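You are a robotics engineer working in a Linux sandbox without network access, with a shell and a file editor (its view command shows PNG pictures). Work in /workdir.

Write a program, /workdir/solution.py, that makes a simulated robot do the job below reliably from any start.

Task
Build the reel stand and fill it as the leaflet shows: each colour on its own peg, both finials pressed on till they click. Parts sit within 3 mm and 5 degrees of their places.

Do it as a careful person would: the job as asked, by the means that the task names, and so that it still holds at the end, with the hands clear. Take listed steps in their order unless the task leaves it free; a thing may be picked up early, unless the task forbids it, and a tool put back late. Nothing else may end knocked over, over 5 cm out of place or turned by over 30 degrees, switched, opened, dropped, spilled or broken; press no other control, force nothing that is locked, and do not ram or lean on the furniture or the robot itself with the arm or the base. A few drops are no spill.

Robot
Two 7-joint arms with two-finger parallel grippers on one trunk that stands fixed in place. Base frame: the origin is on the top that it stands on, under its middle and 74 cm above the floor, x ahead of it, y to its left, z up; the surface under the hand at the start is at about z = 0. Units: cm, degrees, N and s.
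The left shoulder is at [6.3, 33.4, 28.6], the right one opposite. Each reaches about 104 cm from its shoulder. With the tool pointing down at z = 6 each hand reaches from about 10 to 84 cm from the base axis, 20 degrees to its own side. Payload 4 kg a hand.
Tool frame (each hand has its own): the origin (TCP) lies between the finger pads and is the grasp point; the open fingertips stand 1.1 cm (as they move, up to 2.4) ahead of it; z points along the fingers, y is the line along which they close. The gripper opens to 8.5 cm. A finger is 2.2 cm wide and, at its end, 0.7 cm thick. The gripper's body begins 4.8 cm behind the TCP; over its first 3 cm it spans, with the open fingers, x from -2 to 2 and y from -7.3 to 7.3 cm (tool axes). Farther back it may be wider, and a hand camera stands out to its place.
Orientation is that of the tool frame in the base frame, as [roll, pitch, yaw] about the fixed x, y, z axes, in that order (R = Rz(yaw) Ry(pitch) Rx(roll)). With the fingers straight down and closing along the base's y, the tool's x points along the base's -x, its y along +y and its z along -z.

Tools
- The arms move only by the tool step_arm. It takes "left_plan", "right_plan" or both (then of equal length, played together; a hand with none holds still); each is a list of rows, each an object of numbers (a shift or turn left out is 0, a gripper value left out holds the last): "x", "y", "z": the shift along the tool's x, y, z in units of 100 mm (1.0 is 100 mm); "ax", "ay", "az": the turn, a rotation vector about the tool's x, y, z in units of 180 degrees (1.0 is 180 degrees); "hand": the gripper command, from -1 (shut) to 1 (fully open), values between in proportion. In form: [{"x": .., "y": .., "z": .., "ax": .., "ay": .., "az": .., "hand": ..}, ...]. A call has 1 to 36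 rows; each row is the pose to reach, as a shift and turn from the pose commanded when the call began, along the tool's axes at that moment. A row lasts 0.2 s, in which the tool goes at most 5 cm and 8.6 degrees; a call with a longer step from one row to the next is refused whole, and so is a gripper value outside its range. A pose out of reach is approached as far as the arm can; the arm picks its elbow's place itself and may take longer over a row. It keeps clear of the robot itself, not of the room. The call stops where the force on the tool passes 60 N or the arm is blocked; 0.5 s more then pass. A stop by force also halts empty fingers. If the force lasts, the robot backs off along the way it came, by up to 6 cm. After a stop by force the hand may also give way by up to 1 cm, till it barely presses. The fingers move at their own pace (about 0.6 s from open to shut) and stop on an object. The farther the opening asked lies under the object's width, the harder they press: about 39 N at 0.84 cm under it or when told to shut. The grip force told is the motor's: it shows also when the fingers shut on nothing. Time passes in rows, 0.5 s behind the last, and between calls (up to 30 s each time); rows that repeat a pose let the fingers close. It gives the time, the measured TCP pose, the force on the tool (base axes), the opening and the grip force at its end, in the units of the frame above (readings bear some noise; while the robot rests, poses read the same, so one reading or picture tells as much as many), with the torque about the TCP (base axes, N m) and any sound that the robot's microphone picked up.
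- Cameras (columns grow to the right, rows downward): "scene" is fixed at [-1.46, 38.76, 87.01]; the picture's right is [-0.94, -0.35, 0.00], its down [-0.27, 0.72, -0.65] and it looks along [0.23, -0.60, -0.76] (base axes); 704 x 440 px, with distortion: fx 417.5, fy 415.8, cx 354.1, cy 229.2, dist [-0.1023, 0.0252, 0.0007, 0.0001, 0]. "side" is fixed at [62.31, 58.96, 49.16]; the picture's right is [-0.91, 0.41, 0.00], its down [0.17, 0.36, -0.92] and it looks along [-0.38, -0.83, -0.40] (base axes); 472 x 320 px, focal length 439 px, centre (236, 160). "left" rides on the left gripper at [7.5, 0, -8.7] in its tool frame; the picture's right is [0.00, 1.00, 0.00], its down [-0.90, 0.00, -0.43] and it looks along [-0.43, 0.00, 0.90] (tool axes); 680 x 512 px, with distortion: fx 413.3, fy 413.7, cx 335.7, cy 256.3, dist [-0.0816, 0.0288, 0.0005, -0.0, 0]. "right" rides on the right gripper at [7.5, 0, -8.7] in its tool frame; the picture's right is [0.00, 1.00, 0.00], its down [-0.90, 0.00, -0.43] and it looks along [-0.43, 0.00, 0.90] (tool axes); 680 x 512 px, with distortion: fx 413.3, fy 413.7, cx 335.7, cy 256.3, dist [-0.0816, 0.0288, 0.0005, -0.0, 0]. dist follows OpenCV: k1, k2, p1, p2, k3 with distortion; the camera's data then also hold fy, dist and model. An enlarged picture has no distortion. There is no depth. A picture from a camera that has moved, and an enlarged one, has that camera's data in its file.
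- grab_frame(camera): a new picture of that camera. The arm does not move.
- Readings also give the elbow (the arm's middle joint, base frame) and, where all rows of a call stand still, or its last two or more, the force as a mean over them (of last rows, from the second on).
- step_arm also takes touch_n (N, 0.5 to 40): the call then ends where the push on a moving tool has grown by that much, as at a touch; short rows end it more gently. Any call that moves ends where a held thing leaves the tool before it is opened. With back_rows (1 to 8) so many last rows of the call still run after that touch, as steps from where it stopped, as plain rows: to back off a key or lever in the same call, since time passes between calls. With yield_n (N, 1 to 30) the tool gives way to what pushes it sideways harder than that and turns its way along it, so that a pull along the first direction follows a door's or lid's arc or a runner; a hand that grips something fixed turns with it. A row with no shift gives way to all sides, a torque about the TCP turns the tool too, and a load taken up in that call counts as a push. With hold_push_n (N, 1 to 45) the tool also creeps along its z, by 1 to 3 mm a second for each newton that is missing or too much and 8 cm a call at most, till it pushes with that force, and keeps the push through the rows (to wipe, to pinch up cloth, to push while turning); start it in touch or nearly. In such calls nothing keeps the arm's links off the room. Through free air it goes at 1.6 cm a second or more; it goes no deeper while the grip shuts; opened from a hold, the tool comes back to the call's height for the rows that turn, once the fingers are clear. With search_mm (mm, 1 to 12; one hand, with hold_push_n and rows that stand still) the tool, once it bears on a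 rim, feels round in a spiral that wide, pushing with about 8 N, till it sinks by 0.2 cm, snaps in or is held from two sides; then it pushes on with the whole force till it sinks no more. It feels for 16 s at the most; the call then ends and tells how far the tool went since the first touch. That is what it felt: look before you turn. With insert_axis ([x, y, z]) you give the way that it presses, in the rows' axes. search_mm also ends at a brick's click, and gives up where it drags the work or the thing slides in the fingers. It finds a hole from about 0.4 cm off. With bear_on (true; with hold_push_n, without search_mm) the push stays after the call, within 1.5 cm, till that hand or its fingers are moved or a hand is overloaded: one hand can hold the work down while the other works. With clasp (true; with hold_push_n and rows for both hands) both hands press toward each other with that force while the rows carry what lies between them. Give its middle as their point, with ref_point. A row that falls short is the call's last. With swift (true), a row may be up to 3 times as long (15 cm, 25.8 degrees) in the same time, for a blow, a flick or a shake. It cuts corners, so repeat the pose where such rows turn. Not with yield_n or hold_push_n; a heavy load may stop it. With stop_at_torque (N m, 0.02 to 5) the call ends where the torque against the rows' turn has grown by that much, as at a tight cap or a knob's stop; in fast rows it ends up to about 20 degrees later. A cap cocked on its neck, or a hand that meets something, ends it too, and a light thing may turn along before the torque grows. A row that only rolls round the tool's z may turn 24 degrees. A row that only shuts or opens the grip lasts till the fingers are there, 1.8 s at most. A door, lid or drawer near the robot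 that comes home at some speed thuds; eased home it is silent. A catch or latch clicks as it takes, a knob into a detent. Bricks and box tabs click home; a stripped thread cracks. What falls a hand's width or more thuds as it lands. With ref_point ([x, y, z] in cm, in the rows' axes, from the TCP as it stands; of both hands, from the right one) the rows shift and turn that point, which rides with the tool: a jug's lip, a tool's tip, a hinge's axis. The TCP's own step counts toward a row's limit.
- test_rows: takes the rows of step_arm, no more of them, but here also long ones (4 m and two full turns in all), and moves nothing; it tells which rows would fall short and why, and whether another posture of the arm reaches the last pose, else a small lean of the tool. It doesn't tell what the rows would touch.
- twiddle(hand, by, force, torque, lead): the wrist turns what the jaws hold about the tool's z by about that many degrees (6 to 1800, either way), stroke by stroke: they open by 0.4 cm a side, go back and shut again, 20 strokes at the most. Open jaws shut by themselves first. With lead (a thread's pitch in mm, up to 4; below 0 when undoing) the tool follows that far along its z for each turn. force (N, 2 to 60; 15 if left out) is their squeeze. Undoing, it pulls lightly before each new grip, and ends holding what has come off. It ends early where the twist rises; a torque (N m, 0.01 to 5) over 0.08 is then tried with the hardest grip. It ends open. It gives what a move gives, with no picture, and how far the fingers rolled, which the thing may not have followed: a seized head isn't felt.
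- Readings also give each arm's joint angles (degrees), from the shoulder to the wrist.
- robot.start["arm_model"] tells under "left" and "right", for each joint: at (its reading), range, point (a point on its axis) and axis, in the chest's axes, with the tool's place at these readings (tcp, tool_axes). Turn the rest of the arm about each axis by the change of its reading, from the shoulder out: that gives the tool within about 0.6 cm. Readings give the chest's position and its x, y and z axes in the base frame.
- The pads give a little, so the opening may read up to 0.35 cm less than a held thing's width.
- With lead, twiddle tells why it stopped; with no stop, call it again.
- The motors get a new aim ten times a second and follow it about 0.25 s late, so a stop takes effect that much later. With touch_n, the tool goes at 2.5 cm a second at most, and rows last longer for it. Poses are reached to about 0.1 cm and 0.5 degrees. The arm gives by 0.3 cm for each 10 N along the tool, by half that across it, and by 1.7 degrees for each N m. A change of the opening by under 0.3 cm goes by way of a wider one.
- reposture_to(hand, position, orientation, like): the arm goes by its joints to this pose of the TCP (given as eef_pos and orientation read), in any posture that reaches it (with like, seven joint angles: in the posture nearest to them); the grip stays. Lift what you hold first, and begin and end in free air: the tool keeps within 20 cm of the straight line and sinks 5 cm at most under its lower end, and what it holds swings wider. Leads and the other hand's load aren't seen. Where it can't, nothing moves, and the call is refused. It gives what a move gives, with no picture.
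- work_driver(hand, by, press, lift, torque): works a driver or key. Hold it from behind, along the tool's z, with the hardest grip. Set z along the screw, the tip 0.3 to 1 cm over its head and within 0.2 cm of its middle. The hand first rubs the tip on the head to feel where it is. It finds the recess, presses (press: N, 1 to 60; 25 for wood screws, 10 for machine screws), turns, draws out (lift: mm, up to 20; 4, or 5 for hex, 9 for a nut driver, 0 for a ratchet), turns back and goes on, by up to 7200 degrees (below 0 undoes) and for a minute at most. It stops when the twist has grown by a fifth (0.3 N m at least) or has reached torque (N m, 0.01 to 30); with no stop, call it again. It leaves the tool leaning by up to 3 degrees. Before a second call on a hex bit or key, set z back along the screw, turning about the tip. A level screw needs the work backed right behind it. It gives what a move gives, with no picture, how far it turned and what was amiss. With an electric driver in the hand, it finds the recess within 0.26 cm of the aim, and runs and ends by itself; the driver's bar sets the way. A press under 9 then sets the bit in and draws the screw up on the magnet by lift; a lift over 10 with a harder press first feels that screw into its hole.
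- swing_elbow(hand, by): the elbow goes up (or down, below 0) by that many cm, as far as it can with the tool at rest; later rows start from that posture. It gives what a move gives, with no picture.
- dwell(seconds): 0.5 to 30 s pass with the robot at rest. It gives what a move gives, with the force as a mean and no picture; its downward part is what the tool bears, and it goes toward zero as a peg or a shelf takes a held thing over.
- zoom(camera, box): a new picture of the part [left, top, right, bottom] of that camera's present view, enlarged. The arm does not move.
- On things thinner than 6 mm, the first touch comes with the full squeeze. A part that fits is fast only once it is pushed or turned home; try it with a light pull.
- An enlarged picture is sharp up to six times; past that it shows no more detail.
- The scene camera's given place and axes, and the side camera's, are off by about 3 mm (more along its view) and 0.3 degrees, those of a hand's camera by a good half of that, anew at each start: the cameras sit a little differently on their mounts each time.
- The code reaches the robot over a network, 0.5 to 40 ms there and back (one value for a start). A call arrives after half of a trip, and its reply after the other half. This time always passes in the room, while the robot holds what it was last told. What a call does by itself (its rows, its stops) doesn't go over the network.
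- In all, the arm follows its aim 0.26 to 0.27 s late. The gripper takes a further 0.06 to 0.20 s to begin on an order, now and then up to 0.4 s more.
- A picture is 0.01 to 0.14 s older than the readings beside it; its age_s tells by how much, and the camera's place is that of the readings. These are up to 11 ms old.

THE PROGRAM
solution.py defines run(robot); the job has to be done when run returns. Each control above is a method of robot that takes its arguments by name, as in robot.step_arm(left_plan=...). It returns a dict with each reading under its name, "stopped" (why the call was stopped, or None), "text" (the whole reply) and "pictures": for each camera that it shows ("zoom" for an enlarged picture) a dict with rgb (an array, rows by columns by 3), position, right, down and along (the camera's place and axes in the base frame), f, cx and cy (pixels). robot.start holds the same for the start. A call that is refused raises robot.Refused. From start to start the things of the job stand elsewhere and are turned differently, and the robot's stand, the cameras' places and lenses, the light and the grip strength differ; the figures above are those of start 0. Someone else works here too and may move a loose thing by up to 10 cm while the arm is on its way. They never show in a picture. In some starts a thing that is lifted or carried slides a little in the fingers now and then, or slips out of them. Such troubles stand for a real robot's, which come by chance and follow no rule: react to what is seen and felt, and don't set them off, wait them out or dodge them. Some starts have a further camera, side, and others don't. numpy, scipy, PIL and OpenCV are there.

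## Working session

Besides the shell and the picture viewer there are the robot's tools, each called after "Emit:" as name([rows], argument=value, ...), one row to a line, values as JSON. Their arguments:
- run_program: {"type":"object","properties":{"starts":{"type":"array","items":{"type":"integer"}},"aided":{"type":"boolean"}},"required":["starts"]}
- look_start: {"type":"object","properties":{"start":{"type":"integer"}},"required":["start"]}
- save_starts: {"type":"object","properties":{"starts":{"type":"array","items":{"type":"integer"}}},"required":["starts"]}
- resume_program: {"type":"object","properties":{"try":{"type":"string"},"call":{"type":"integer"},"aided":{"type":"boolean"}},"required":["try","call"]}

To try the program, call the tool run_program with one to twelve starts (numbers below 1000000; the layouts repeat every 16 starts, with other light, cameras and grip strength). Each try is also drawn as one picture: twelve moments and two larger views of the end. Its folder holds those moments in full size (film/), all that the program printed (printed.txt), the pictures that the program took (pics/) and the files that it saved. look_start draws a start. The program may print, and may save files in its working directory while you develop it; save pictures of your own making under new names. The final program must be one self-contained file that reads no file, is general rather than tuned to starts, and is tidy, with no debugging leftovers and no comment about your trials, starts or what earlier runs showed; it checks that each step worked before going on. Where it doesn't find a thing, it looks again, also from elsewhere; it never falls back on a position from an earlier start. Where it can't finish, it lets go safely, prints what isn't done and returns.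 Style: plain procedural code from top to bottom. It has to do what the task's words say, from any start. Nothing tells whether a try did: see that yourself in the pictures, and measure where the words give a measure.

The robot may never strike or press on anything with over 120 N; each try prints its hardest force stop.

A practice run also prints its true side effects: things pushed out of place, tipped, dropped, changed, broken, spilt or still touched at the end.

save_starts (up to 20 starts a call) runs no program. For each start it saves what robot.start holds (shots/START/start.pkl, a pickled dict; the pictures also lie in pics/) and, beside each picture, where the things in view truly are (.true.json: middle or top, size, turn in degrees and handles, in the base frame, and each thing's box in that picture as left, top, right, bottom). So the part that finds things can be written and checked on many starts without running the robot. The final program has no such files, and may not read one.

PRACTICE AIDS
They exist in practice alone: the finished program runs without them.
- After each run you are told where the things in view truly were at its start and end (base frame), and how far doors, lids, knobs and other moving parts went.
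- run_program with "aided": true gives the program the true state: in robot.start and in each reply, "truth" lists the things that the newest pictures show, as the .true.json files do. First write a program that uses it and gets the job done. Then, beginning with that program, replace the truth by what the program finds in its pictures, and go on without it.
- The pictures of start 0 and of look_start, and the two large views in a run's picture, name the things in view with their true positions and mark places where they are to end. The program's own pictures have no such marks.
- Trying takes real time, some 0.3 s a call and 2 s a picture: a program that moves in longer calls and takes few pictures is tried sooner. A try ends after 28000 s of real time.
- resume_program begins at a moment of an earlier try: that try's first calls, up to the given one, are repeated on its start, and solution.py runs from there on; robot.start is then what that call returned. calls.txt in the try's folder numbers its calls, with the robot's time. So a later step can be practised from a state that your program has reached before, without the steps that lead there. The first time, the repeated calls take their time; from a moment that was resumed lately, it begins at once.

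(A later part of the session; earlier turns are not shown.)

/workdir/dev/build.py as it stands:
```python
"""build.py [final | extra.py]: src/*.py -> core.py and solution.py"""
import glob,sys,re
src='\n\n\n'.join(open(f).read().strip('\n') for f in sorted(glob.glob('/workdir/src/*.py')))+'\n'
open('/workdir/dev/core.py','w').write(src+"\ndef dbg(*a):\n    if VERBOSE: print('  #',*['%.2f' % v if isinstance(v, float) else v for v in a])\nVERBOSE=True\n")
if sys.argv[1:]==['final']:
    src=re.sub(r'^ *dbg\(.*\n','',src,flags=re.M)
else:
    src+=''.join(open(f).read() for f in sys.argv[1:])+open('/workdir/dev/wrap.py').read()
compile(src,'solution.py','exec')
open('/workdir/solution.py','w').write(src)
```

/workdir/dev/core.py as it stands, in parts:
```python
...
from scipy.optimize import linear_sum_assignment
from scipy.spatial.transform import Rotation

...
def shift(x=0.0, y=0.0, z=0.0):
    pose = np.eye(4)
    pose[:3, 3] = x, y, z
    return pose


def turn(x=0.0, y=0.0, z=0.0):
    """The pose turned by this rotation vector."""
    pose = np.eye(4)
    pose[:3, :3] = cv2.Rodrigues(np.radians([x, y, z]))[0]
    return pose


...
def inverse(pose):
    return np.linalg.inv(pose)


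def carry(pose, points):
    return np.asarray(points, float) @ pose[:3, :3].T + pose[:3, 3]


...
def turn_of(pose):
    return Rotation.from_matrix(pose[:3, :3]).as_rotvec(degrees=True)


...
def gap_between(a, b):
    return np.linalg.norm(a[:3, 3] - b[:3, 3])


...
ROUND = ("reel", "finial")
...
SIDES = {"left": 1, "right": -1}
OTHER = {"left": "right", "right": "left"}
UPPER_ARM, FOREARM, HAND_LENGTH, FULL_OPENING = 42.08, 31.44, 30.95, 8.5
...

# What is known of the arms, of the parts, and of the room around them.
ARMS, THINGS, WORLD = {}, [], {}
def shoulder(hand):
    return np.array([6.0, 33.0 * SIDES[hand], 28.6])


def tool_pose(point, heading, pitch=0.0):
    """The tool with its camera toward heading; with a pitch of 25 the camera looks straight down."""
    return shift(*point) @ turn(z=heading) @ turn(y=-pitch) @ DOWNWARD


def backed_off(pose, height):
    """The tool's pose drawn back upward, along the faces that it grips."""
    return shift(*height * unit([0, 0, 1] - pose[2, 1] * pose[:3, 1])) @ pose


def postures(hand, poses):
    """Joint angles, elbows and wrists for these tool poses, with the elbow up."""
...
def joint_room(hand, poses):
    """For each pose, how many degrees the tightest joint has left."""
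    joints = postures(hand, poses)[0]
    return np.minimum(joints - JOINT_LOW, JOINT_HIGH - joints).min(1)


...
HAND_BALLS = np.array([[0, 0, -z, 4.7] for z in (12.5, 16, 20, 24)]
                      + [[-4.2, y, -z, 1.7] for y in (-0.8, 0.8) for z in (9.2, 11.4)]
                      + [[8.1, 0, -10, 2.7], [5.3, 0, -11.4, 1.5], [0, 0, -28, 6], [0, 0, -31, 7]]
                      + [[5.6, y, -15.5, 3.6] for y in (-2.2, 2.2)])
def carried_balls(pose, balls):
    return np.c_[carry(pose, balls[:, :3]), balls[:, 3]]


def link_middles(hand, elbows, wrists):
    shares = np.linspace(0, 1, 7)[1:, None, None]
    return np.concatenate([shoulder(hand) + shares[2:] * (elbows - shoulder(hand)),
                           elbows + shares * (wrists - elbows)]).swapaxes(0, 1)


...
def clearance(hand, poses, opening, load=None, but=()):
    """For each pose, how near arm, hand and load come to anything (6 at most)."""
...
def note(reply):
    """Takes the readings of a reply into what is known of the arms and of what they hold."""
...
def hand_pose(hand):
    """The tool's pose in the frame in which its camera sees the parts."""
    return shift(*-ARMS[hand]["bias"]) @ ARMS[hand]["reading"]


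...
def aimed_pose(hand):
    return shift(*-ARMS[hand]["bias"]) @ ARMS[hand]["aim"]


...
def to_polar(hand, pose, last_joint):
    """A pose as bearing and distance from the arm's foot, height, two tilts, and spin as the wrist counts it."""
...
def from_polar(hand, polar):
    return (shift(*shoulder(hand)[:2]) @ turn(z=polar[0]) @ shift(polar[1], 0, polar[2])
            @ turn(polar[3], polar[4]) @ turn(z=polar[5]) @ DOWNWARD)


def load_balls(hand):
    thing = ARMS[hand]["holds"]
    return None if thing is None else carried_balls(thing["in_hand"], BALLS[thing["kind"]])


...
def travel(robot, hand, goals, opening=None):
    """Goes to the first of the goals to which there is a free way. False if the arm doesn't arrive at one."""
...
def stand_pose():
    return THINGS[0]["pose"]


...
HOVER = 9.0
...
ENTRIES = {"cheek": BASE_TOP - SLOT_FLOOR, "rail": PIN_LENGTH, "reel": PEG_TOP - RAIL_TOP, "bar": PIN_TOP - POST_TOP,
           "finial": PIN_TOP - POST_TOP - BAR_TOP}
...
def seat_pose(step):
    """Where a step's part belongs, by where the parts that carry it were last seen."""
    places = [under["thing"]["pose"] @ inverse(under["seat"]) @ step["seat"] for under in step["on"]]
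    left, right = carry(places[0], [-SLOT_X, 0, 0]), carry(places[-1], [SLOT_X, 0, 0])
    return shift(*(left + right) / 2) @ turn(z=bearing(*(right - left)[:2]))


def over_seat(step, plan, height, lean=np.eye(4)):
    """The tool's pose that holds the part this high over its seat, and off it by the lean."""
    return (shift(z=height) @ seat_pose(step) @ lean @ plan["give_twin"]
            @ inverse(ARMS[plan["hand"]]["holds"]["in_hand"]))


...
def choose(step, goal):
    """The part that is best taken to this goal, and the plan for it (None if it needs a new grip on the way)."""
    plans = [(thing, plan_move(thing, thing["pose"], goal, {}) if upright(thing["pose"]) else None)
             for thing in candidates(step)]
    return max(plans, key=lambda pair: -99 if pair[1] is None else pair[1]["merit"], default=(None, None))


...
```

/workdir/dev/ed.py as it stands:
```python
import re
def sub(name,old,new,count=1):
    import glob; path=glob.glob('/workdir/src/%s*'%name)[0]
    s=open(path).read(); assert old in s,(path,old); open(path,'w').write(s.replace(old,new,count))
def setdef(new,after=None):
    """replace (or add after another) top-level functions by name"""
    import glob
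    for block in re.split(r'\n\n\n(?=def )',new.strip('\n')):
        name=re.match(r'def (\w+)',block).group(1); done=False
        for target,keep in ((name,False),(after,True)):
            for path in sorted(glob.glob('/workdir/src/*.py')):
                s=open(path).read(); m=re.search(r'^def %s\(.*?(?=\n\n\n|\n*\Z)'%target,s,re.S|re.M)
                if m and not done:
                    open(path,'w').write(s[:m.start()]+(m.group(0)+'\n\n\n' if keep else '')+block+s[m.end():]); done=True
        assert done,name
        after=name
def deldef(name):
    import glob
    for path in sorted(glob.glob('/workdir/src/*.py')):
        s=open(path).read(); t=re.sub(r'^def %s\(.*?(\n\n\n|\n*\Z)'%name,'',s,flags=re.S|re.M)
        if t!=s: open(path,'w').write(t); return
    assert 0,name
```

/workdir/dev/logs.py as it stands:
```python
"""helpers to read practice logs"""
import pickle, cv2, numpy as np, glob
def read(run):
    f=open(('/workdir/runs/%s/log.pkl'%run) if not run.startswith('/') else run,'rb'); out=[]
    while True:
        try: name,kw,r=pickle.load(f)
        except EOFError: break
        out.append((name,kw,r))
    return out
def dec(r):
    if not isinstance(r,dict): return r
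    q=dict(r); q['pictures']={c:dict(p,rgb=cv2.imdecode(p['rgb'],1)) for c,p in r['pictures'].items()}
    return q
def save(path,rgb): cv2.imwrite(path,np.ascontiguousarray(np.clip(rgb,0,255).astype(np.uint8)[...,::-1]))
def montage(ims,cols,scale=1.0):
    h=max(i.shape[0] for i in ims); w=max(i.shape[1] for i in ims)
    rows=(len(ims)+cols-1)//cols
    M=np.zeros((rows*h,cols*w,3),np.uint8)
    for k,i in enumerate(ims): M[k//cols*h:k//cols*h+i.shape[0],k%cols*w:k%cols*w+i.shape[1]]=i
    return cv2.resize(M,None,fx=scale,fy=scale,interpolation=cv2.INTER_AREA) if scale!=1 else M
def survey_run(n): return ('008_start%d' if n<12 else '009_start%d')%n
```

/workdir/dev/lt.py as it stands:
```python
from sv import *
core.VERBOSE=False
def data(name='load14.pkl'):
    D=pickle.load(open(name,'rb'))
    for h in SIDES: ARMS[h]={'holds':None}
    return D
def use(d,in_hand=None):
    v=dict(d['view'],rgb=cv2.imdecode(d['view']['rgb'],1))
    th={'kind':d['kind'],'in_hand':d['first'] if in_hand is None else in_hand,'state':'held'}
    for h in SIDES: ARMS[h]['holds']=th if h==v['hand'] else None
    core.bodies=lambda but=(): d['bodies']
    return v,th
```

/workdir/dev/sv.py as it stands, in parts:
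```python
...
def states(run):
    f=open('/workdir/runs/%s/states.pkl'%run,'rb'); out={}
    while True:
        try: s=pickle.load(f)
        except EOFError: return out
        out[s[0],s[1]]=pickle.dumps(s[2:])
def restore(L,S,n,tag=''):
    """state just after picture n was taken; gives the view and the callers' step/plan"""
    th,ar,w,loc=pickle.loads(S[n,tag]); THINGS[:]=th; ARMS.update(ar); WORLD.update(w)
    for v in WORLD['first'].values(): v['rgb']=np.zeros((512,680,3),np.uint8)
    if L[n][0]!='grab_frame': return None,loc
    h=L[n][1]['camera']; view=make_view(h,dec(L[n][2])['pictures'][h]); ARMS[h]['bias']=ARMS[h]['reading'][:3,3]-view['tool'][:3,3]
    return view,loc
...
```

```bash
cd /workdir/runs && for r in 014_* 015_*; do echo == $r; awk '/STEP/{b=1} b&&/found/' $r/trace.txt | cut -c1-110 | sed 's/  */ /g' | awk '{printf "%s | ", $0} END{print ""}' | sed 's/# found //g'; done; cat ../dev/wrap.py ../dev/t39.py ../dev/t42.py
```

```text
== 014_start1
 rail [16.49 10.71 0. ] [0. 0. 1.] 0.89 |  leaflet [ 52.75 -32.58 0. ] [0. 0. 1.] 0.66 |  reel [ 27.36 -57.16 0. ] [0. 0. 1.] 0.40 |  reel [ 27.31 -57.26 0. ] [0. 0. 1.] 0.50 |  reel [ 27.32 -57.35 0. ] [0. 0. 1.] 0.48 |  leaflet [ 53.1 -34.33 0. ] [0. 0. 1.] 0.72 |  bar [ 24.85 -20.2 14.49] [ 0. -0.01 1. ] 0.87 | 
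== 014_start2
 reel [ 46. -31.35 0. ] [0. 0. 1.] 0.39 |  rail [28.14 27.02 0. ] [0. 0. 1.] 0.63 |  leaflet [54.11 6.08 0. ] [0. 0. 1.] 0.76 |  rail [30.81 38.07 0. ] [0. 0. 1.] 0.89 |  reel [ 37.45 -12.57 0. ] [0. 0. 1.] 0.52 |  reel [ 45.93 -31.32 0. ] [0. 0. 1.] 0.46 |  reel [ 45.82 -31.34 0. ] [0. 0. 1.] 0.49 |  reel [ 46.1 -31.39 0. ] [0. 0. 1.] 0.45 |  reel [ 45.89 -31.31 0. ] [0. 0. 1.] 0.51 |  leaflet [53.9 6.04 0. ] [0. 0. 1.] 0.63 |  finial [39.92 -1.7 16.67] [-0.01 -0.03 1. ] 0.82 |  finial [28.08 62.49 0. ] [0. 0. 1.] 0.60 | 
== 014_start3
 reel [ 57.18 -28.89 0. ] [0. 0. 1.] 0.43 |  reel [ 57.18 -28.86 0. ] [0. 0. 1.] 0.45 |  leaflet [51.5 9.9 0. ] [0. 0. 1.] 0.64 |  reel [ 45.08 -40.74 0. ] [0. 0. 1.] 0.80 |  reel [ 57.05 -28.67 0. ] [0. 0. 1.] 0.47 |  reel [ 44.92 -49.15 0. ] [0. 0. 1.] 0.68 |  reel [ 57.04 -28.67 0. ] [0. 0. 1.] 0.47 |  reel [ 57.07 -28.54 0. ] [0. 0. 1.] 0.43 |  reel [ 35.16 -29.39 0. ] [0. 0. 1.] 0.36 |  reel [ 56.93 -28.79 0. ] [0. 0. 1.] 0.46 |  leaflet [51.24 8.86 0. ] [0. 0. 1.] 0.68 |  bar [37.97 -2.62 14.54] [-0. 0.01 1. ] 0.81 | 
== 014_start7
 reel [ 13.2 -61.81 0. ] [0. 0. 1.] 0.45 |  reel [ 13.2 -61.85 0. ] [0. 0. 1.] 0.50 | 
== 015_start11
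 leaflet [48.65 -0.13 0. ] [0. 0. 1.] 0.65 |  cheek [25.51 12.23 1.86] [0. 0. 1.] 0.78 |  reel [ 42.06 -21.19 0. ] [0. 0. 1.] 0.57 |  leaflet [48.66 -0.16 0. ] [0. 0. 1.] 0.63 |  cheek [37.45 11.57 3.12] [-1. -0.01 0. ] 0.72 |  bar [41.99 -2.08 0.12] [0. 0. 1.] 0.76 |  bar [ 47.18 -14.89 0. ] [0. 0. 1.] 0.88 |  cheek [27.8 2.83 2.58] [-1. -0.01 0.01] 0.76 |  rail [28.77 4.41 6.55] [-0.38 0.08 0.92] 0.73 |  leaflet [48.63 0.53 0. ] [0. 0. 1.] 0.64 |  reel [ 54.34 -32.61 0. ] [0. 0. 1.] 0.82 |  reel [ 42.04 -20.68 0. ] [0. 0. 1.] 0.44 | 
== 015_start12
 rail [24.14 29.1 0. ] [0. 0. 1.] 0.90 |  rail [31.47 47.38 0. ] [0. 0. 1.] 0.67 |  rail [25.72 13.36 6.16] [-0.23 -0.93 0.28] 0.73 |  leaflet [43.44 20.13 0. ] [0. 0. 1.] 0.62 |  rail [25.37 13.45 5.79] [-0.24 -0.64 0.73] 0.72 |  leaflet [43.4 20.11 0. ] [0. 0. 1.] 0.58 |  rail [26.97 30.75 0. ] [0. 0. 1.] 0.87 |  reel [35.82 12.46 1.6 ] [-0.97 0.01 0.22] 0.71 |  leaflet [43.46 20.96 0. ] [0. 0. 1.] 0.70 |  reel [17.99 1.04 6.27] [-1. -0. -0.01] 0.56 | 
== 015_start5
 rail [23.74 13.22 4.7 ] [-0.25 0. 0.97] 0.72 |  rail [22.41 12.05 3.93] [-0.09 0.54 0.83] 0.71 |  rail [25.38 0.48 4. ] [-0.18 0.02 0.98] 0.73 |  reel [ 43.22 -12.51 0. ] [0. 0. 1.] 0.30 |  reel [ 23.71 -29.31 0. ] [0. 0. 1.] 0.38 |  reel [ 54.65 -20.11 0. ] [0. 0. 1.] 0.32 |  reel [ 54.65 -20.14 0. ] [0. 0. 1.] 0.32 |  reel [ 54.64 -20.15 0. ] [0. 0. 1.] 0.32 |  reel [ 54.67 -20.07 0. ] [0. 0. 1.] 0.32 |  reel [ 54.65 -20.15 0. ] [0. 0. 1.] 0.33 |  reel [ 54.67 -20.09 0. ] [0. 0. 1.] 0.35 |  reel [ 48.17 -37.31 0. ] [0. 0. 1.] 0.61 |  reel [ 45.25 -39.01 1.6 ] [-1. 0.01 0. ] 0.65 |  reel [ 48.28 -37.71 0. ] [0. 0. 1.] 0.46 |  reel [ 30.89 -23.93 0. ] [0. 0. 1.] 0.37 |  reel [ 48.38 -37.4 0. ] [0. 0. 1.] 0.53 |  reel [ 48.2 -37.26 0. ] [0. 0. 1.] 0.50 |  bar [44.25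 8.2 0.77] [0.01 1. 0.01] 0.82 | 
== 015_start6
 cheek [ 26.2 -52.56 0. ] [0. 0. 1.] 0.80 |  reel [ 16.66 -60. 0. ] [0. 0. 1.] 0.52 |  reel [ 21.41 -52.74 0. ] [0. 0. 1.] 0.73 |  leaflet [ 53.38 -29.8 0. ] [0. 0. 1.] 0.57 |  reel [ 46.81 -53.53 1.51] [-1. -0.01 0.01] 0.64 |  leaflet [ 53.79 -19.85 0. ] [0. 0. 1.] 0.59 |  reel [ 33.82 -76.47 0. ] [0. 0. 1.] 0.85 |  bar [ 21.46 -30.15 14.21] [0. 0.01 1. ] 0.86 |  leaflet [ 53.73 -30.64 0. ] [0. 0. 1.] 0.81 |  bar [ 0.89 -46.44 0. ] [0. 0. 1.] 0.77 |  leaflet [ 53.97 -30.68 0. ] [0. 0. 1.] 0.69 |  finial [ 39.81 -62.54 1.04] [-0.99 0.01 0.11] 0.85 |  leaflet [ 53.54 -29.71 0. ] [0. 0. 1.] 0.68 |  finial [ 42.02 -59.02 2.83] [-0.51 0.08 -0.86] 0.83 |  finial [ 31.79 -46.51 0. ] [0. 0. 1.] 0.86 |  leaflet [ 53.79 -30.43 0. ] [0. 0. 1.] 0.64 | 
== 015_start8
 cheek [24.95 -7.63 0. ] [0. 0. 1.] 0.84 |  reel [ 41.57 -23.65 0. ] [0. 0. 1.] 0.42 |  reel [ 47.23 -25.23 0. ] [0. 0. 1.] 0.31 |  reel [ 41.53 -23.71 0. ] [0. 0. 1.] 0.42 |  reel [53.21 20.55 1.63] [-0.97 0.02 0.23] 0.53 | 
== 015_start9
 cheek [ 30.8 -11.49 0. ] [0. 0. 1.] 0.74 |  reel [ 24.25 -27.02 0. ] [0. 0. 1.] 0.53 |  leaflet [53.78 7.03 0. ] [0. 0. 1.] 0.74 |  reel [31.35 -9.84 1.42] [-1. -0. 0.01] 0.69 |  finial [ 1.31 -4.4 0. ] [0. 0. 1.] 0.54 | 


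# ---- practice wrapper (not part of the final program)
import pickle as _pickle, time as _time, sys as _sys
_run = run
class _Rec:
    def __init__(s, robot):
        s.r = robot; s.start = robot.start; s.Refused = robot.Refused; s.n = 0
        s.f = open('log.pkl', 'wb'); s.t = open('trace.txt', 'w'); s.put('start', {}, robot.start)
    def put(s, name, kw, r):
        q = r
        if isinstance(r, dict):
            q = dict(r); q['pictures'] = {c: dict(p, rgb=cv2.imencode('.png', p['rgb'])[1]) for c, p in r['pictures'].items()}
        _pickle.dump((name, kw, q), s.f); s.f.flush()
    def __getattr__(s, name):
        def call(**kw):
            s.n += 1
            who = '/'.join(_sys._getframe(i).f_code.co_name for i in (3, 2, 1))
            try: r = getattr(s.r, name)(**kw)
            except s.r.Refused as e:
                s.put(name, kw, str(e)); s.t.write('%d %s %s REFUSED %s\n' % (s.n, who, name, e)); raise
            s.put(name, kw, r)
            if name == 'grab_frame': _snap()
            h = kw.get('hand') or kw.get('camera') or ('left' if 'left_plan' in kw else 'right' if 'right_plan' in kw else s.__dict__.get('h', 'left')); s.h = h
            if 'time' in r:
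                extra = [l for l in r['text'].split('\n') if not l.startswith(('left', 'right', 'chest', 'time'))]
                s.t.write('%d t%.0f %s %s p%s F%s w%.2f g%.0f J%s %s %s\n' % (s.n, r['time'], who, h[0], r[h+'_eef_pos'], r[h+'_wrist_force'], r[h+'_grip_width'], r[h+'_grip_force'], [round(v) for v in r[h+'_joint angles']], r['stopped'] or '', extra or ''))
            else: s.t.write('%d %s %s %s\n' % (s.n, who, name, h[0]))
            s.t.flush()
            return r
        return call
def run(robot):
    global _REC
    np.set_printoptions(precision=2, suppress=True, linewidth=200)
    _REC = _Rec(robot); t = _time.time(); c = _time.process_time()
    try: _run(_REC)
    finally: print('real %.0f s, cpu %.0f s' % (_time.time()-t, _time.process_time()-c))
def dbg(*a):
    if a[0] == 'STEP': _snap('step')
    _REC.t.write('   # ' + ' '.join('%.2f' % v if isinstance(v, float) else str(v) for v in a) + '\n'); _REC.t.flush()
def _snap(tag=''):
    f = _sys._getframe(); loc = {}
    while f:
        for k in ('steps', 'step', 'plan'):
            if k in f.f_locals and k not in loc: loc[k] = f.f_locals[k]
        f = f.f_back
    W = dict(WORLD, first={h: dict(v, rgb=None, edges=None) for h, v in WORLD['first'].items()})
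    with open('states.pkl', 'ab') as o: _pickle.dump((_REC.n, tag, THINGS, ARMS, W, loc), o)
from sv import *
run='014_start2'; L,S=read(run),states(run)
for calls in ((1076,1083,1103),(1124,1142,1148)):
    V=[restore(L,S,n)[0] for n in calls]
    lost=things_of('finial','lost'); known=bodies()+WORLD['walls']
    print('left_end',WORLD['left_end'], stand_pose()[:2,3])
    v=V[0] if calls[0]==1076 else V[2]; px=np.array([[213,12]] if calls[0]==1076 else [[975-816,414-307]])/.6
    p=on_level(v['camera'][:3,3],rays_through(v,px),1.0)[0]; print(p)
    kind='finial'; t=time.time()
    rests = [resting(kind, attitude, level) for attitude in TUMBLES[kind] for level in np.arange(0, TOP_LEVELS[kind], 1.6)]
    G=guesses(V,known,kind,rests,(*p[:2],24),40); print(len(G),time.time()-t)
    for i,g in enumerate(G):
        if np.linalg.norm(g[:3,3]-p)<4 or i<3:
            m,d,s,c=fit_parts(V,[(kind,g)],known,*floating(kind,g),(0.6,0.3,0.15)); print(i,g[:3,3],g[:3,2],'>',(m@g)[:3,3],(m@g)[:3,2],d,round(s,2),c,may_rest(known,kind,m@g,.35))
    best=max([(fit_parts(V,[(kind,g)],known,*floating(kind,g),(0.6,0.3,0.15)),g) for g in [shift(*p[:2])@turn(z=a)@RESTS[kind][1] for a in range(0,360,30)]],key=lambda f:f[0][2])
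    P=best[0][0]@best[1]; print('best',P[:3,3],P[:3,2],best[0][1:])
    ims=(ims if calls[0]!=1076 else [])+[draw_hits(v,kind,P,[],7,1,pad=8) for v in V]
save('/workdir/view/p.png',montage(ims,3))
from lt import *
D=data('load15.pkl')
for kind in ('cheek','rail','bar','reel','finial'):
    out=[]
    for d in D:
        if d['kind']!=kind or d['n']!=d['group']: continue
        v,th=use(d); pose=v['tool']@th['in_hand']
        f=lambda p: fit_parts([v],[(kind,p)],d['bodies'],v['camera'],(0.03,0.03,0,0,0,0.1),(0.12,0.08,0.05))[2]
        s=f(pose); r=max(f(pose@(shift(y=x) if kind=='cheek' else shift(x))) for x in (-10,-7,-4.6,-3,3,4.6,7,10)) if kind not in ROUND else 0
        out.append((s,'%s:%d%s %.2f/%.2f'%(d['run'][9:],d['n'],'' if pose[2,2]>.999 and pose[2,3]<.3 else 'F',s,r)))
    print(kind,[o[1] for o in sorted(out)][:8 if kind in ROUND else 40])
```

```bash
cd /workdir/runs && for r in 014_* 015_*; do echo == $r; grep -B1 "no way" $r/trace.txt | grep -v '^--' | cut -c1-90 | uniq | head -24; done
```

```text
== 014_start1
== 014_start2
== 014_start3
== 014_start7
== 015_start11
876 t1431 settle/settle/call l p[11.18, 62.48, 43.03] F[-0.1, -0.4, 0.7] w4.50 g0 J[-76, -
   # no way right [ 31.98 -48.    43.  ] [  0.76 -43.53  14.45]
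   # STEP blue reel right ('right', 8) [  1.71 -43.28] None
   # no way right [ 31.98 -48.    43.  ] [  0.98 -43.47  13.65]
   # STEP shift reel right ('right', 12) [  1.71 -43.28   0.  ] [0. 0. 1.] [ 34.71 -49.28 
   # no way right [ 31.98 -48.    43.  ] [  0.79 -43.52  13.47]
894 t1470 glide/follow/call r p[0.77, -43.52, 10.26] F[-0.6, -0.3, -0.5] w2.92 g29 J[-147,
   # no way right [  0.77 -43.47  10.27] [ 35.63 -48.36  10.27]
   # no way right [  0.77 -43.47  10.27] [ 14.07 -43.44  10.27]
   # no way right [  0.77 -43.47  10.27] [ 14.03 -46.1   10.27]
   # no way right [  0.77 -43.47  10.27] [ 14.03 -40.77  10.27]
   # no way right [  0.77 -43.47  10.27] [ 14.03 -49.1   10.27]
915 t1510 settle/settle/call r p[31.91, -48.02, 42.95] F[0.9, -0.1, 0.2] w4.48 g0 J[-24, -
   # no way left [11.21 62.54 43.  ] [ 13.13 -51.85  13.65]
   # STEP blue reel left ('left', 8) [ 12.75 -52.5 ] None
   # no way left [11.21 62.54 43.  ] [ 13.13 -51.85  13.65]
   # STEP blue reel left ('left', 10) [ 12.75 -52.5 ] None
   # no way left [11.21 62.54 43.  ] [ 13.22 -51.68  13.47]
   # STEP blue reel left ('left', 12) [ 12.75 -52.5 ] None
   # no way left [11.21 62.54 43.  ] [ 13.22 -51.68  13.47]
   # STEP blue reel left ('left', 15) [ 12.75 -52.5 ] None
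   # no way left [11.21 62.54 43.  ] [ 13.24 -51.65  14.45]
   # STEP blue reel left ('left', 18) [ 12.75 -52.5 ] None
   # no way left [11.21 62.54 43.  ] [ 13.24 -51.65  14.45]
== 015_start12
8 t11 settle/settle/call r p[46.93, -41.58, 31.9] F[1.0, -0.2, 0.6] w8.52 g0 J[-10, 15, 2,
   # no way right [ 46.92 -41.59  31.93] [ 35.54 -38.21  43.  ]
181 t294 glide/follow/call r p[21.67, 29.01, 7.79] F[0.2, 0.1, -0.2] w3.57 g34 J[70, 61, -
   # no way right [21.58 28.96  7.76] [18.65 13.03 15.41]
   # no way right [21.58 28.96  7.76] [24.98 -9.97  7.81]
292 t458 glide/follow/call l p[27.11, 37.28, 7.74] F[-1.6, 0.9, -0.7] w3.60 g34 J[-10, 23,
   # no way left [27.1  37.4   7.77] [24.08  7.44 17.85]
359 t586 glide/follow/call l p[29.28, 13.83, 12.81] F[-0.1, -0.1, -0.4] w5.16 g34 J[25, 40
   # no way left [29.22 13.86 12.85] [28.68 -8.24  8.9 ]
   # no way left [29.22 13.86 12.85] [ 26.2  -10.72   8.9 ]
474 t784 glide/follow/call r p[27.08, 29.17, 7.58] F[-0.2, 0.0, -0.1] w3.61 g34 J[72, 60, 
   # no way right [27.18 29.21  7.61] [28.57 14.17 20.2 ]
   # no way right [27.18 29.21  7.61] [23.99 29.2   7.6 ]
   # STEP orange reel right ('right', 8) [  0.05 -22.37] None
   # no way right [28.26 17.93 23.44] [ -0.48 -21.84  13.65]
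   # STEP orange reel right ('right', 12) [  0.05 -22.37] None
   # no way right [28.26 17.93 23.44] [ -0.78 -21.9   13.47]
   # STEP orange reel right ('right', 18) [  0.05 -22.37] None
   # no way right [28.26 17.93 23.44] [ -0.65 -21.68  14.45]
   # STEP teal reel left ('left', 0) [ 27.85 -28.27] None
   # no way left [29.18  4.32 23.29] [ 27.85 -28.27  13.48]
   # STEP purple reel left ('left', 1) [ 35.83 -32.24] None
   # no way left [23.49 13.04 20.81] [ 35.69 -32.02  13.65]
   # STEP purple reel left ('left', 2) [ 35.83 -32.24] None
== 015_start5
639 t1035 glide/follow/call l p[39.47, -35.06, 9.5] F[0.2, 0.0, -0.7] w2.88 g39 J[64, 66, 
   # no way left [ 39.45 -35.09   9.65] [33.1   1.94 20.65]
666 t1074 glide/follow/call l p[39.52, -35.0, 9.58] F[0.6, -0.3, -0.7] w2.81 g39 J[62, 68,
   # no way left [ 39.53 -35.     9.67] [33.2   1.39 20.66]
693 t1113 glide/follow/call l p[39.49, -34.74, 9.49] F[0.7, 0.7, -1.2] w2.88 g40 J[64, 66,
   # no way left [ 39.5  -34.77   9.61] [33.11  1.88 20.66]
720 t1152 glide/follow/call l p[39.58, -34.64, 9.66] F[0.7, -0.8, 0.3] w2.80 g40 J[61, 67,
   # no way left [ 39.6  -34.65   9.66] [33.21  1.38 20.63]
747 t1191 glide/follow/call l p[39.58, -34.31, 9.58] F[0.4, 0.4, 0.2] w2.86 g40 J[63, 65, 
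   # no way left [ 39.54 -34.46   9.65] [33.1   1.91 20.65]
773 t1230 glide/follow/call l p[39.63, -34.07, 9.58] F[-0.2, -0.5, -0.3] w2.77 g39 J[61, 6
   # no way left [ 39.68 -34.23   9.66] [33.19  1.41 20.63]
870 t1399 glide/follow/call l p[42.03, -32.23, 9.49] F[0.4, 0.4, -0.9] w2.90 g40 J[61, 63,
   # no way left [ 42.18 -32.35   9.66] [33.21  1.94 20.63]
896 t1438 glide/follow/call l p[41.94, -32.38, 9.47] F[-0.3, 0.5, -0.2] w2.81 g40 J[63, 66
   # no way left [ 42.04 -32.34   9.69] [33.29  1.43 20.64]
== 015_start6
== 015_start8
   # STEP red reel left ('left', 2) [ 19.01 -37.22] None
   # no way left [28.93  5.06 20.25] [ 19.24 -37.09  13.65]
633 t946 glide/follow/call l p[28.66, -37.13, 9.51] F[0.3, 0.1, 0.2] w2.85 g27 J[72, 62, 0
   # no way left [ 28.65 -37.1    9.65] [18.31  7.94 18.16]
659 t984 glide/follow/call l p[28.73, -36.9, 9.52] F[0.4, 0.1, 0.0] w2.89 g27 J[69, 63, 2,
   # no way left [ 28.66 -36.92   9.67] [18.31  7.94 18.1 ]
694 t1044 glide/follow/call l p[28.6, -36.6, 9.52] F[-0.4, -0.1, -0.3] w2.90 g27 J[71, 61,
   # no way left [ 28.62 -36.52   9.64] [18.29  7.9  18.12]
== 015_start9
   # STEP red reel left ('left', 3) [ 15.94 -41.3 ] None
   # no way left [32.53  5.19 20.39] [ 16.39 -41.04  13.71]
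   # STEP red reel left ('left', 5) [ 15.94 -41.3 ] None
   # no way left [32.53  5.19 20.39] [ 16.39 -41.04  13.71]
```

```bash
cd /workdir/dev && cp -r ../src /workdir/dev/src_ctx6 && cat > e1.py <<'EOF'
from ed import *
setdef('''
def arm_balls(hand, pose=None):
    """The whole arm with its tool at this pose, or as it stands now."""
    elbows = ARMS[hand]["elbow"][None] if pose is None else postures(hand, pose[None])[1]
    pose = hand_pose(hand) if pose is None else pose
    links = link_middles(hand, elbows, carry(pose, [[0, 0, -HAND_LENGTH]]))[0]
    gripper = np.vstack([HAND_BALLS, [[0, y, z, 3.5] for y in (-4, 4) for z in (-1, -6)]])
    return np.vstack([np.c_[links, np.full(len(links), 6.5)], carried_balls(pose, gripper)])


def way_by(hand, goal, rise, bends, least_room):
    """Legs (up, over, down) to the goal, so high over the lower end as far as the arm reaches that, and bent by two waves."""
    start = aimed_pose(hand)
    a = to_polar(hand, start, ARMS[hand]["joints"][6])
    b = to_polar(hand, goal, postures(hand, goal[None])[0][0, 6])
    spans = np.abs(b - a) + [3, 6] @ np.abs(bends)
    count = int(max(gap_between(start, goal) / 2 + np.abs(bends[:, 0]).sum(), (spans / [6, 2, 2, 6, 6, 6]).max()))
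    polars = np.linspace(a, b, count + 2) + np.sin(np.outer(np.linspace(0, np.pi, count + 2), (1, 2))) @ bends
    over = np.array([from_polar(hand, polar) for polar in polars])
    over[:, 2, 3] = np.maximum(polars[:, 2], min(a[2], b[2]) + rise)
    floors = np.r_[a[2], np.full(count, min(a[2], b[2])), b[2]]
    for _ in range(30):
        tight = (joint_room(hand, over) < least_room) & (over[:, 2, 3] > floors)
        if not tight.any():
            break
        over[tight, 2, 3] = np.maximum(over[tight, 2, 3] - 1.5, floors[tight])
    up, down = ([shift(z=z - pose[2, 3]) @ pose for z in np.linspace(pose[2, 3], end, int((pose[2, 3] - end) / 2) + 2)]
                for pose, end in ((over[0], a[2]), (over[-1], b[2])))
    return [np.array(up[::-1]), over, np.array(down)]


def plan_way(hand, goal, opening):
    """The legs of a short way to the goal that keeps well clear of things, or None."""
    start, load = aimed_pose(hand), load_balls(hand)
    least_gaps = np.minimum(clearance(hand, np.array([start, goal]), opening, load), 0.4) - 0.3
    least_room = min(joint_room(hand, start[None])[0] - 1, -2)
    best, best_cost = None, np.inf
    for cost, rise, bends in DETOURS:
        if cost >= best_cost or least_gaps[1] < -0.3:
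            break
        legs = way_by(hand, goal, rise, bends, least_room)
        poses = np.concatenate(legs)
        if joint_room(hand, poses).min() < least_room:
            continue
        gaps = clearance(hand, poses, opening, load)
        aside = np.linalg.norm(poses[:, None, :2, 3] - [start[:2, 3], goal[:2, 3]], axis=2)
        over = gaps[len(legs[0]):-len(legs[2])]
        cost += 4 * (np.maximum((4.0 if load is None else 3.0) - over, 0) ** 2).sum()
        if cost < best_cost and (gaps > np.minimum((least_gaps + 0.15 * aside).min(1), 0.5)).all():
            best, best_cost = legs, cost
    return best


def park(robot, hand, needed=np.array([[0, 0, -99, 0]])):
    """Takes this arm up and away from the stand, and out of the room (balls) that the other arm needs."""
    def margin(pose):
        balls = arm_balls(hand, pose)
        return min((cdist(balls[:, :3], needed[:, :3]) - balls[:, 3:] - needed[:, 3]).min(), 8)

    arm = ARMS[hand]
    if arm["parked"] and margin(None) > 4:
        return
    poses = np.array([tool_pose(carry(shift(*shoulder(hand)[:2]) @ turn(z=swing), [out, 0, 43]), swing + spin)
                      for out in (30, 19, 41, 52) for swing in range(-80, 81, 10) for spin in (0, 90, -90)])
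    poses = poses[(joint_room(hand, poses) > 0) & (clearance(hand, poses, arm["opening"], load_balls(hand)) > 3)]
    margins = np.array([margin(pose) for pose in poses])
    merits = (np.linalg.norm(poses[:, :2, 3] - [45, stand_pose()[1, 3]], axis=1) + SIDES[hand] * poses[:, 1, 3]
              - 3 * np.abs(np.linalg.norm(poses[:, :2, 3] - shoulder(hand)[:2], axis=1) - 30) + 30 * margins)
    better = margins > (margin(None) + 1 if arm["parked"] else -99)
    arm["parked"] = travel(robot, hand, poses[better][np.argsort(-merits[better], kind="stable")][:9]) or arm["parked"]


def go(robot, hand, goals, opening=None):
    """Travels to one of the goals, once the other arm has made way."""
    way = np.concatenate(way_by(hand, goals[0], 12, np.zeros((2, 6)), -2))
    park(robot, OTHER[hand], np.vstack([arm_balls(hand, pose) for pose in way[::-2]]))
    ARMS[hand]["parked"] = False
    return travel(robot, hand, goals, opening)
''')
sub('20','''# What is known of the arms,''','''# Ways round things, the plainest first: their cost, their rise, and the waves that bend them (see to_polar).
DETOURS = (sorted(((rise + abs(out), rise, np.outer((out, 0), (0, 1, 0, 0, 0, 0)))
                   for rise in range(0, 44, 4) for out in (0, 8, -8, 16, -16)), key=lambda detour: detour[0])
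           + [(300, 4 * (i % 7), waves * (8, 10, 12, 20, 20, 60) * [[1], [0.5]])
              for i, waves in enumerate(np.random.default_rng(0).uniform(-1, 1, (120, 2, 6)))])

# What is known of the arms,''')
sub('10','from scipy.spatial.transform','from scipy.spatial.distance import cdist\nfrom scipy.spatial.transform')
EOF
python3 e1.py && python3 build.py && cat mock.py | head -60; cat t9.py
```

```text
import sys; sys.path.insert(0,'/workdir/dev')
import core, pickle, json, numpy as np
from core import *
np.set_printoptions(precision=2,suppress=True,linewidth=200)
class Mock:
    class Refused(Exception): pass
    def __init__(s,n):
        s.start=pickle.load(open(f'/workdir/shots/{n}/start.pkl','rb'))
        s.start['truth']=json.load(open(f'/workdir/shots/{n}/pics/000_scene.true.json'))['things']
        s.r=dict(s.start); s.T={}
        for h in SIDES:
            T=shift(*s.r[h+'_eef_pos']);T[:3,:3]=Rotation.from_euler('xyz',s.r[h+'_orientation'],degrees=True).as_matrix();s.T[h]=T
    def set(s,h,T):
        s.T[h]=T;q,e,w=postures(h,T[None]);s.r=dict(s.r)
        assert abs(q[0,6]-s.r[h+'_joint angles'][6])<100,('q7 jump',q,s.r[h+'_joint angles'])
        s.r.update({h+'_eef_pos':list(T[:3,3]),h+'_orientation':list(Rotation.from_matrix(T[:3,:3]).as_euler('xyz',degrees=True)),h+'_joint angles':list(q[0]),h+'_elbow':list(e[0])})
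    def step_arm(s,**kw):
        for h in SIDES:
            T0=s.T[h]
            for r in kw.get(h+'_plan',[]):
                T=T0@shift(r['x']*10,r['y']*10,r['z']*10)@turn(r['ax']*180,r['ay']*180,r['az']*180)
                assert gap_between(T,s.T[h])<5 and np.linalg.norm(turn_of(inverse(T)@s.T[h]))<8.6
                s.set(h,T); s.r['time']+=.2
                if 'hand' in r: s.r[h+'_grip_width']=(r['hand']+1)*4.25
        return s.r
    def dwell(s,**k): return s.r
    def grab_frame(s,camera):
        C=s.T[camera]@MOUNT
        return {'pictures':{camera:dict(s.start['pictures'][camera],position=C[:3,3],right=C[:3,0],down=C[:3,1],along=C[:3,2])}}
if __name__=='__main__':
    exec(open(sys.argv[1]).read(),core.__dict__)
    for n in range(16):
        m=Mock(n);core.run(m);print(n,round(m.r['time']))
from sv import *
import sys
core.VERBOSE=False
def desc(plan,th,goal):
    if plan is None: return 'NONE'
    h=plan['hand']; a=th['pose']@plan['take_twin']@plan['grasp']; b=goal@plan['give_twin']@plan['grasp']
    ga,gb=gaps_above(h,[a],plan['width']+0.7,th,th['pose'])[0],gaps_above(h,[b],plan['width']+0.5,th,goal)[0]
    pa,pb=[round(np.degrees(np.arcsin(p[2,0]))) for p in (a,b)]
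    s=h[0].upper()+('%+d'%pa if pa else '')+('>%+d'%pb if pb!=pa else '')
    if GRASPS[th['kind']][plan['key'][1]][0]>0.75: s+='w%.1f'%plan['width']
    if th['kind']=='cheek': s+='@%.0f'%carry(plan['grasp'],[0,0,1.2])[1]
    if min(ga,gb)<0.3: s+='(%.2f,%.2f)'%(ga,gb)
    return s
def setup(n):
    views,truth=found(n)
    for t in THINGS: t['searches']=0
    left_end = WORLD["left_end"] = max(carry(pose, solids[:, :3])[:, 1].max() for pose, solids in bodies())
    WORLD["unknown"] = [(np.eye(4), np.array([box(-20, 80, left_end + 18, left_end + 90, 0, 34)])),
                        (np.eye(4), np.array([box(53, 80, left_end + 5, left_end + 20, 0, 27)]))]
if __name__=='__main__':
  for n in map(int,sys.argv[1:]):
    setup(n); t=time.time(); out=[]; steps=leaflet_steps(); choose_front(steps); S=stand_pose(); t1=time.time()-t
    for st in steps:
        goal=S@st['seat']; s=''
        for k in range(3):
            th,plan=choose(st,goal)
            if plan is not None: break
            spot,p=plan_stopover(th,goal); s+='via'+desc(p,th,spot)+','
            if p is None: break
            th['pose']=spot
        out.append(s+desc(plan,th,goal)); th.update(pose=goal,state='placed')
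        if plan: ARMS[plan['hand']]['parked']=False; ARMS[OTHER[plan['hand']]]['parked']=True
    print(n,S[:2,3].round(),'%4d'%wrap(bearing(*S[:2,0])+90),' '.join(out[:2]),'|',*out[2:5],'|',*out[5:17],'|',*out[17:],'%.0f/%.0fs'%(t1,time.time()-t),flush=True)
```

```bash
cd /workdir/dev && cat > t44.py <<'EOF'
"""replays go() for every take and carry of some runs on a kinematic mock"""
from sv import *
import sys
core.VERBOSE=False
class Mock:
    class Refused(Exception): pass
    def __init__(s):
        s.r={'stopped':None}; s.T={}; s.moved=set()
        for h in SIDES: s.r[h+'_joint angles']=ARMS[h]['joints']; s.r[h+'_grip_width']=ARMS[h]['opening']; s.set(h,ARMS[h]['aim'])
        s.moved=set()
    def set(s,h,T):
        s.T[h]=T;q,e,w=postures(h,T[None]);s.r=dict(s.r); s.moved.add(h)
        assert abs(q[0,6]-s.r[h+'_joint angles'][6])<100,('q7 jump',q,s.r[h+'_joint angles'])
        s.r.update({h+'_eef_pos':list(T[:3,3]),h+'_orientation':list(Rotation.from_matrix(T[:3,:3]).as_euler('xyz',degrees=True)),h+'_joint angles':list(q[0]),h+'_elbow':list(e[0])})
    def step_arm(s,**kw):
        for h in SIDES:
            T0=s.T[h]
            for r in kw.get(h+'_plan',[]):
                T=T0@shift(r['x']*10,r['y']*10,r['z']*10)@turn(r['ax']*180,r['ay']*180,r['az']*180)
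                assert gap_between(T,s.T[h])<5 and np.linalg.norm(turn_of(inverse(T)@s.T[h]))<8.6
                s.set(h,T)
                if 'hand' in r: s.r[h+'_grip_width']=(r['hand']+1)*4.25
        return s.r
    def reposture_to(s,hand,position,orientation,like):
        T=shift(*position);T[:3,:3]=Rotation.from_euler('xyz',orientation,degrees=True).as_matrix(); s.set(hand,T); return s.r
if __name__=='__main__':
  for run in sys.argv[1:]:
    L,S=read(run),states(run); tot=0; cnt=0; was=False
    for n,tag in sorted(S):
        v,loc=restore(L,S,n,tag); plan=loc.get('plan'); held=any(a['holds'] for a in ARMS.values()); first=held and not was; was=held
        if not plan or 'step' not in loc: continue
        hand=plan['hand']; k=loc['step']['kind']
        if tag:
            th,p=choose(loc['step'],seat_pose(loc['step']))
            if th is None: continue
            planned=th['pose']@plan['take_twin']@plan['grasp']; goal=backed_off(planned,HOVER); op=plan['width']+2.4; direct=p is not None
        elif first and direct:
            ARMS[hand]['aim']=shift(z=5)@ARMS[hand]['aim']; goal=over_seat(loc['step'],plan,ENTRIES[k]+3 if k in ROUND else HOVER); op=None
        else: continue
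        m=Mock(); note(m.r); t=time.time(); pk=ARMS[OTHER[hand]]['parked']; ok=go(m,hand,[goal],op); t=time.time()-t; tot+=t; cnt+=1
        if not ok or pk and OTHER[hand] in m.moved or t>4: print(run[9:],n,tag,k,hand[0],goal[:3,3].round(0),'ok' if ok else 'FAIL',hand_pose(OTHER[hand])[:3,3].round(0) if OTHER[hand] in m.moved else '','%.1fs'%t,flush=True)
    print(run,cnt,'mean %.1f s'%(tot/cnt))
EOF
(python3 t44.py 015_start5 015_start11 015_start9 > /tmp/a.txt 2>&1 &  python3 t44.py 015_start12 015_start8 > /tmp/b.txt 2>&1; wait); cat /tmp/a.txt /tmp/b.txt
```

```text
5 370 step rail l [ 25. -18.  12.] ok [ 46. -40.  43.] 0.1s
5 445 step rail l [ 43. -26.  12.] ok [ 22. -42.  43.] 0.1s
5 455  rail l [23.  2. 15.] ok [ 22. -42.  43.] 0.2s
5 586 step reel l [ 31. -35.  14.] ok [ 46. -40.  43.] 0.2s
5 601  reel l [33.  7. 21.] ok [ 46. -40.  43.] 0.2s
5 624 step reel l [ 40. -35.  14.] ok [ 24. -39.  43.] 0.2s
5 638  reel l [33.  2. 21.] ok [ 24. -39.  43.] 0.2s
5 650 step reel l [ 40. -35.  14.] ok [ 24. -39.  43.] 0.2s
5 665  reel l [33.  1. 21.] ok [ 24. -39.  43.] 0.2s
5 677 step reel l [ 39. -35.  14.] ok [ 24. -39.  43.] 0.2s
5 692  reel l [33.  2. 21.] ok [ 24. -39.  43.] 0.2s
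5 704 step reel l [ 40. -35.  14.] ok [ 24. -39.  43.] 0.2s
5 719  reel l [33.  1. 21.] ok [ 24. -39.  43.] 0.2s
5 731 step reel l [ 39. -35.  14.] ok [ 24. -39.  43.] 0.2s
5 746  reel l [33.  2. 21.] ok [ 24. -39.  43.] 0.2s
5 758 step reel l [ 40. -34.  14.] ok [ 24. -39.  43.] 0.2s
5 772  reel l [33.  1. 21.] ok [ 24. -39.  43.] 0.2s
5 856 step reel l [ 42. -33.  14.] ok [ 24. -39.  43.] 0.1s
5 869  reel l [33.  2. 21.] ok [ 24. -39.  43.] 0.2s
5 881 step reel l [ 42. -32.  14.] ok [ 24. -39.  43.] 0.2s
5 895  reel l [33.  1. 21.] ok [ 24. -39.  43.] 0.3s
5 907 step reel l [ 42. -32.  14.] ok [ 24. -39.  43.] 0.2s
5 921  reel l [33.  2. 21.] ok [ 24. -39.  43.] 0.2s
5 1018 step reel l [ 31. -24.  13.] ok [ 46. -40.  43.] 0.1s
5 1033  reel l [29.  7. 18.] ok [ 46. -40.  43.] 0.1s
5 1128 step reel l [ 48. -37.  14.] ok [ 22. -42.  43.] 0.1s
5 1142  reel l [23. 11. 16.] ok [ 22. -42.  43.] 0.2s
015_start5 68 mean 0.2 s
11 196 step cheek l [38.  9. 17.] FAIL  0.7s
11 687 step reel l [ 32. -44.  14.] ok [ 45. -47.  43.] 0.3s
11 702  reel l [30. -2. 21.] ok [ 45. -47.  43.] 0.2s
11 867 step reel r [  1. -44.  14.] FAIL [11. 63. 43.] 2.1s
11 932  reel r [24.  2. 19.] ok [13. 73. 43.] 0.6s
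11 958 step reel r [ 33. -27.  14.] ok [13. 73. 43.] 0.2s
015_start11 53 mean 0.3 s
9 377 step reel l [ 17. -41.  14.] ok [ 46. -40.  43.] 0.2s
9 392  reel l [23.  6. 21.] ok [ 46. -40.  43.] 0.1s
9 414 step reel l [ 35. -40.  14.] ok [ 46. -40.  43.] 0.1s
9 428  reel l [27.  6. 21.] ok [ 46. -40.  43.] 0.1s
9 551 step reel l [ 39. -27.  13.] ok [ 24. -39.  43.] 0.1s
9 564  reel l [27.  0. 18.] ok [ 24. -39.  43.] 0.1s
9 718 step reel l [ 36. -34.  14.] ok [ 46. -40.  43.] 0.1s
9 731  reel l [31. -5. 16.] ok [ 46. -40.  43.] 0.1s
9 784 step reel l [ 31. -15.  12.] ok [ 46. -40.  43.] 0.1s
9 922 step finial l [ 18. -21.  12.] ok [ 22. -42.  43.] 0.1s
9 935  finial l [19.  9. 24.] ok [ 24. -39.  43.] 0.1s
015_start9 46 mean 0.1 s
12 487 step rail r [30. 32. 12.] ok [15. 84. 43.] 0.1s
12 499  rail r [29. 14. 20.] ok [15. 84. 43.] 0.3s
12 548 step rail r [30. 31. 12.] ok [15. 84. 43.] 0.2s
12 685 step reel l [ 43. -26.  13.] ok [ 25. -36.  43.] 0.1s
12 703  reel l [29.  9. 20.] ok [ 25. -36.  43.] 0.2s
12 869 step reel l [ 28. -28.  14.] ok [ 47. -33.  43.] 0.1s
12 882  reel l [24. 18. 18.] ok [ 47. -33.  43.] 0.2s
12 946 step reel l [ 35. -32.  14.] ok [ 36. -38.  43.] 0.8s
015_start12 43 mean 0.3 s
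8 369  reel l [32.  6. 21.] ok [ 46. -40.  43.] 0.2s
8 394 step reel l [ 31. -26.  13.] ok [ 46. -40.  43.] 0.1s
8 407  reel l [28.  5. 20.] ok [ 46. -40.  43.] 0.1s
8 618 step reel l [ 29. -37.  14.] ok [ 46. -40.  43.] 0.1s
8 632  reel l [18.  8. 18.] ok [ 46. -40.  43.] 0.4s
8 644 step reel l [ 29. -37.  14.] ok [37. -7. 43.] 0.7s
8 658  reel l [18.  8. 18.] ok [ 46. -40.  43.] 0.2s
8 693  reel l [18.  8. 18.] ok [ 46. -40.  43.] 0.4s
8 705 step reel l [ 28. -36.  14.] FAIL [ 46. -40.  43.] 0.1s
8 746 step reel l [ 42. -24.  13.] ok [ 22. -42.  43.] 0.1s
8 762  reel l [30. 16. 15.] ok [ 22. -42.  43.] 0.2s
015_start8 36 mean 0.2 s
```

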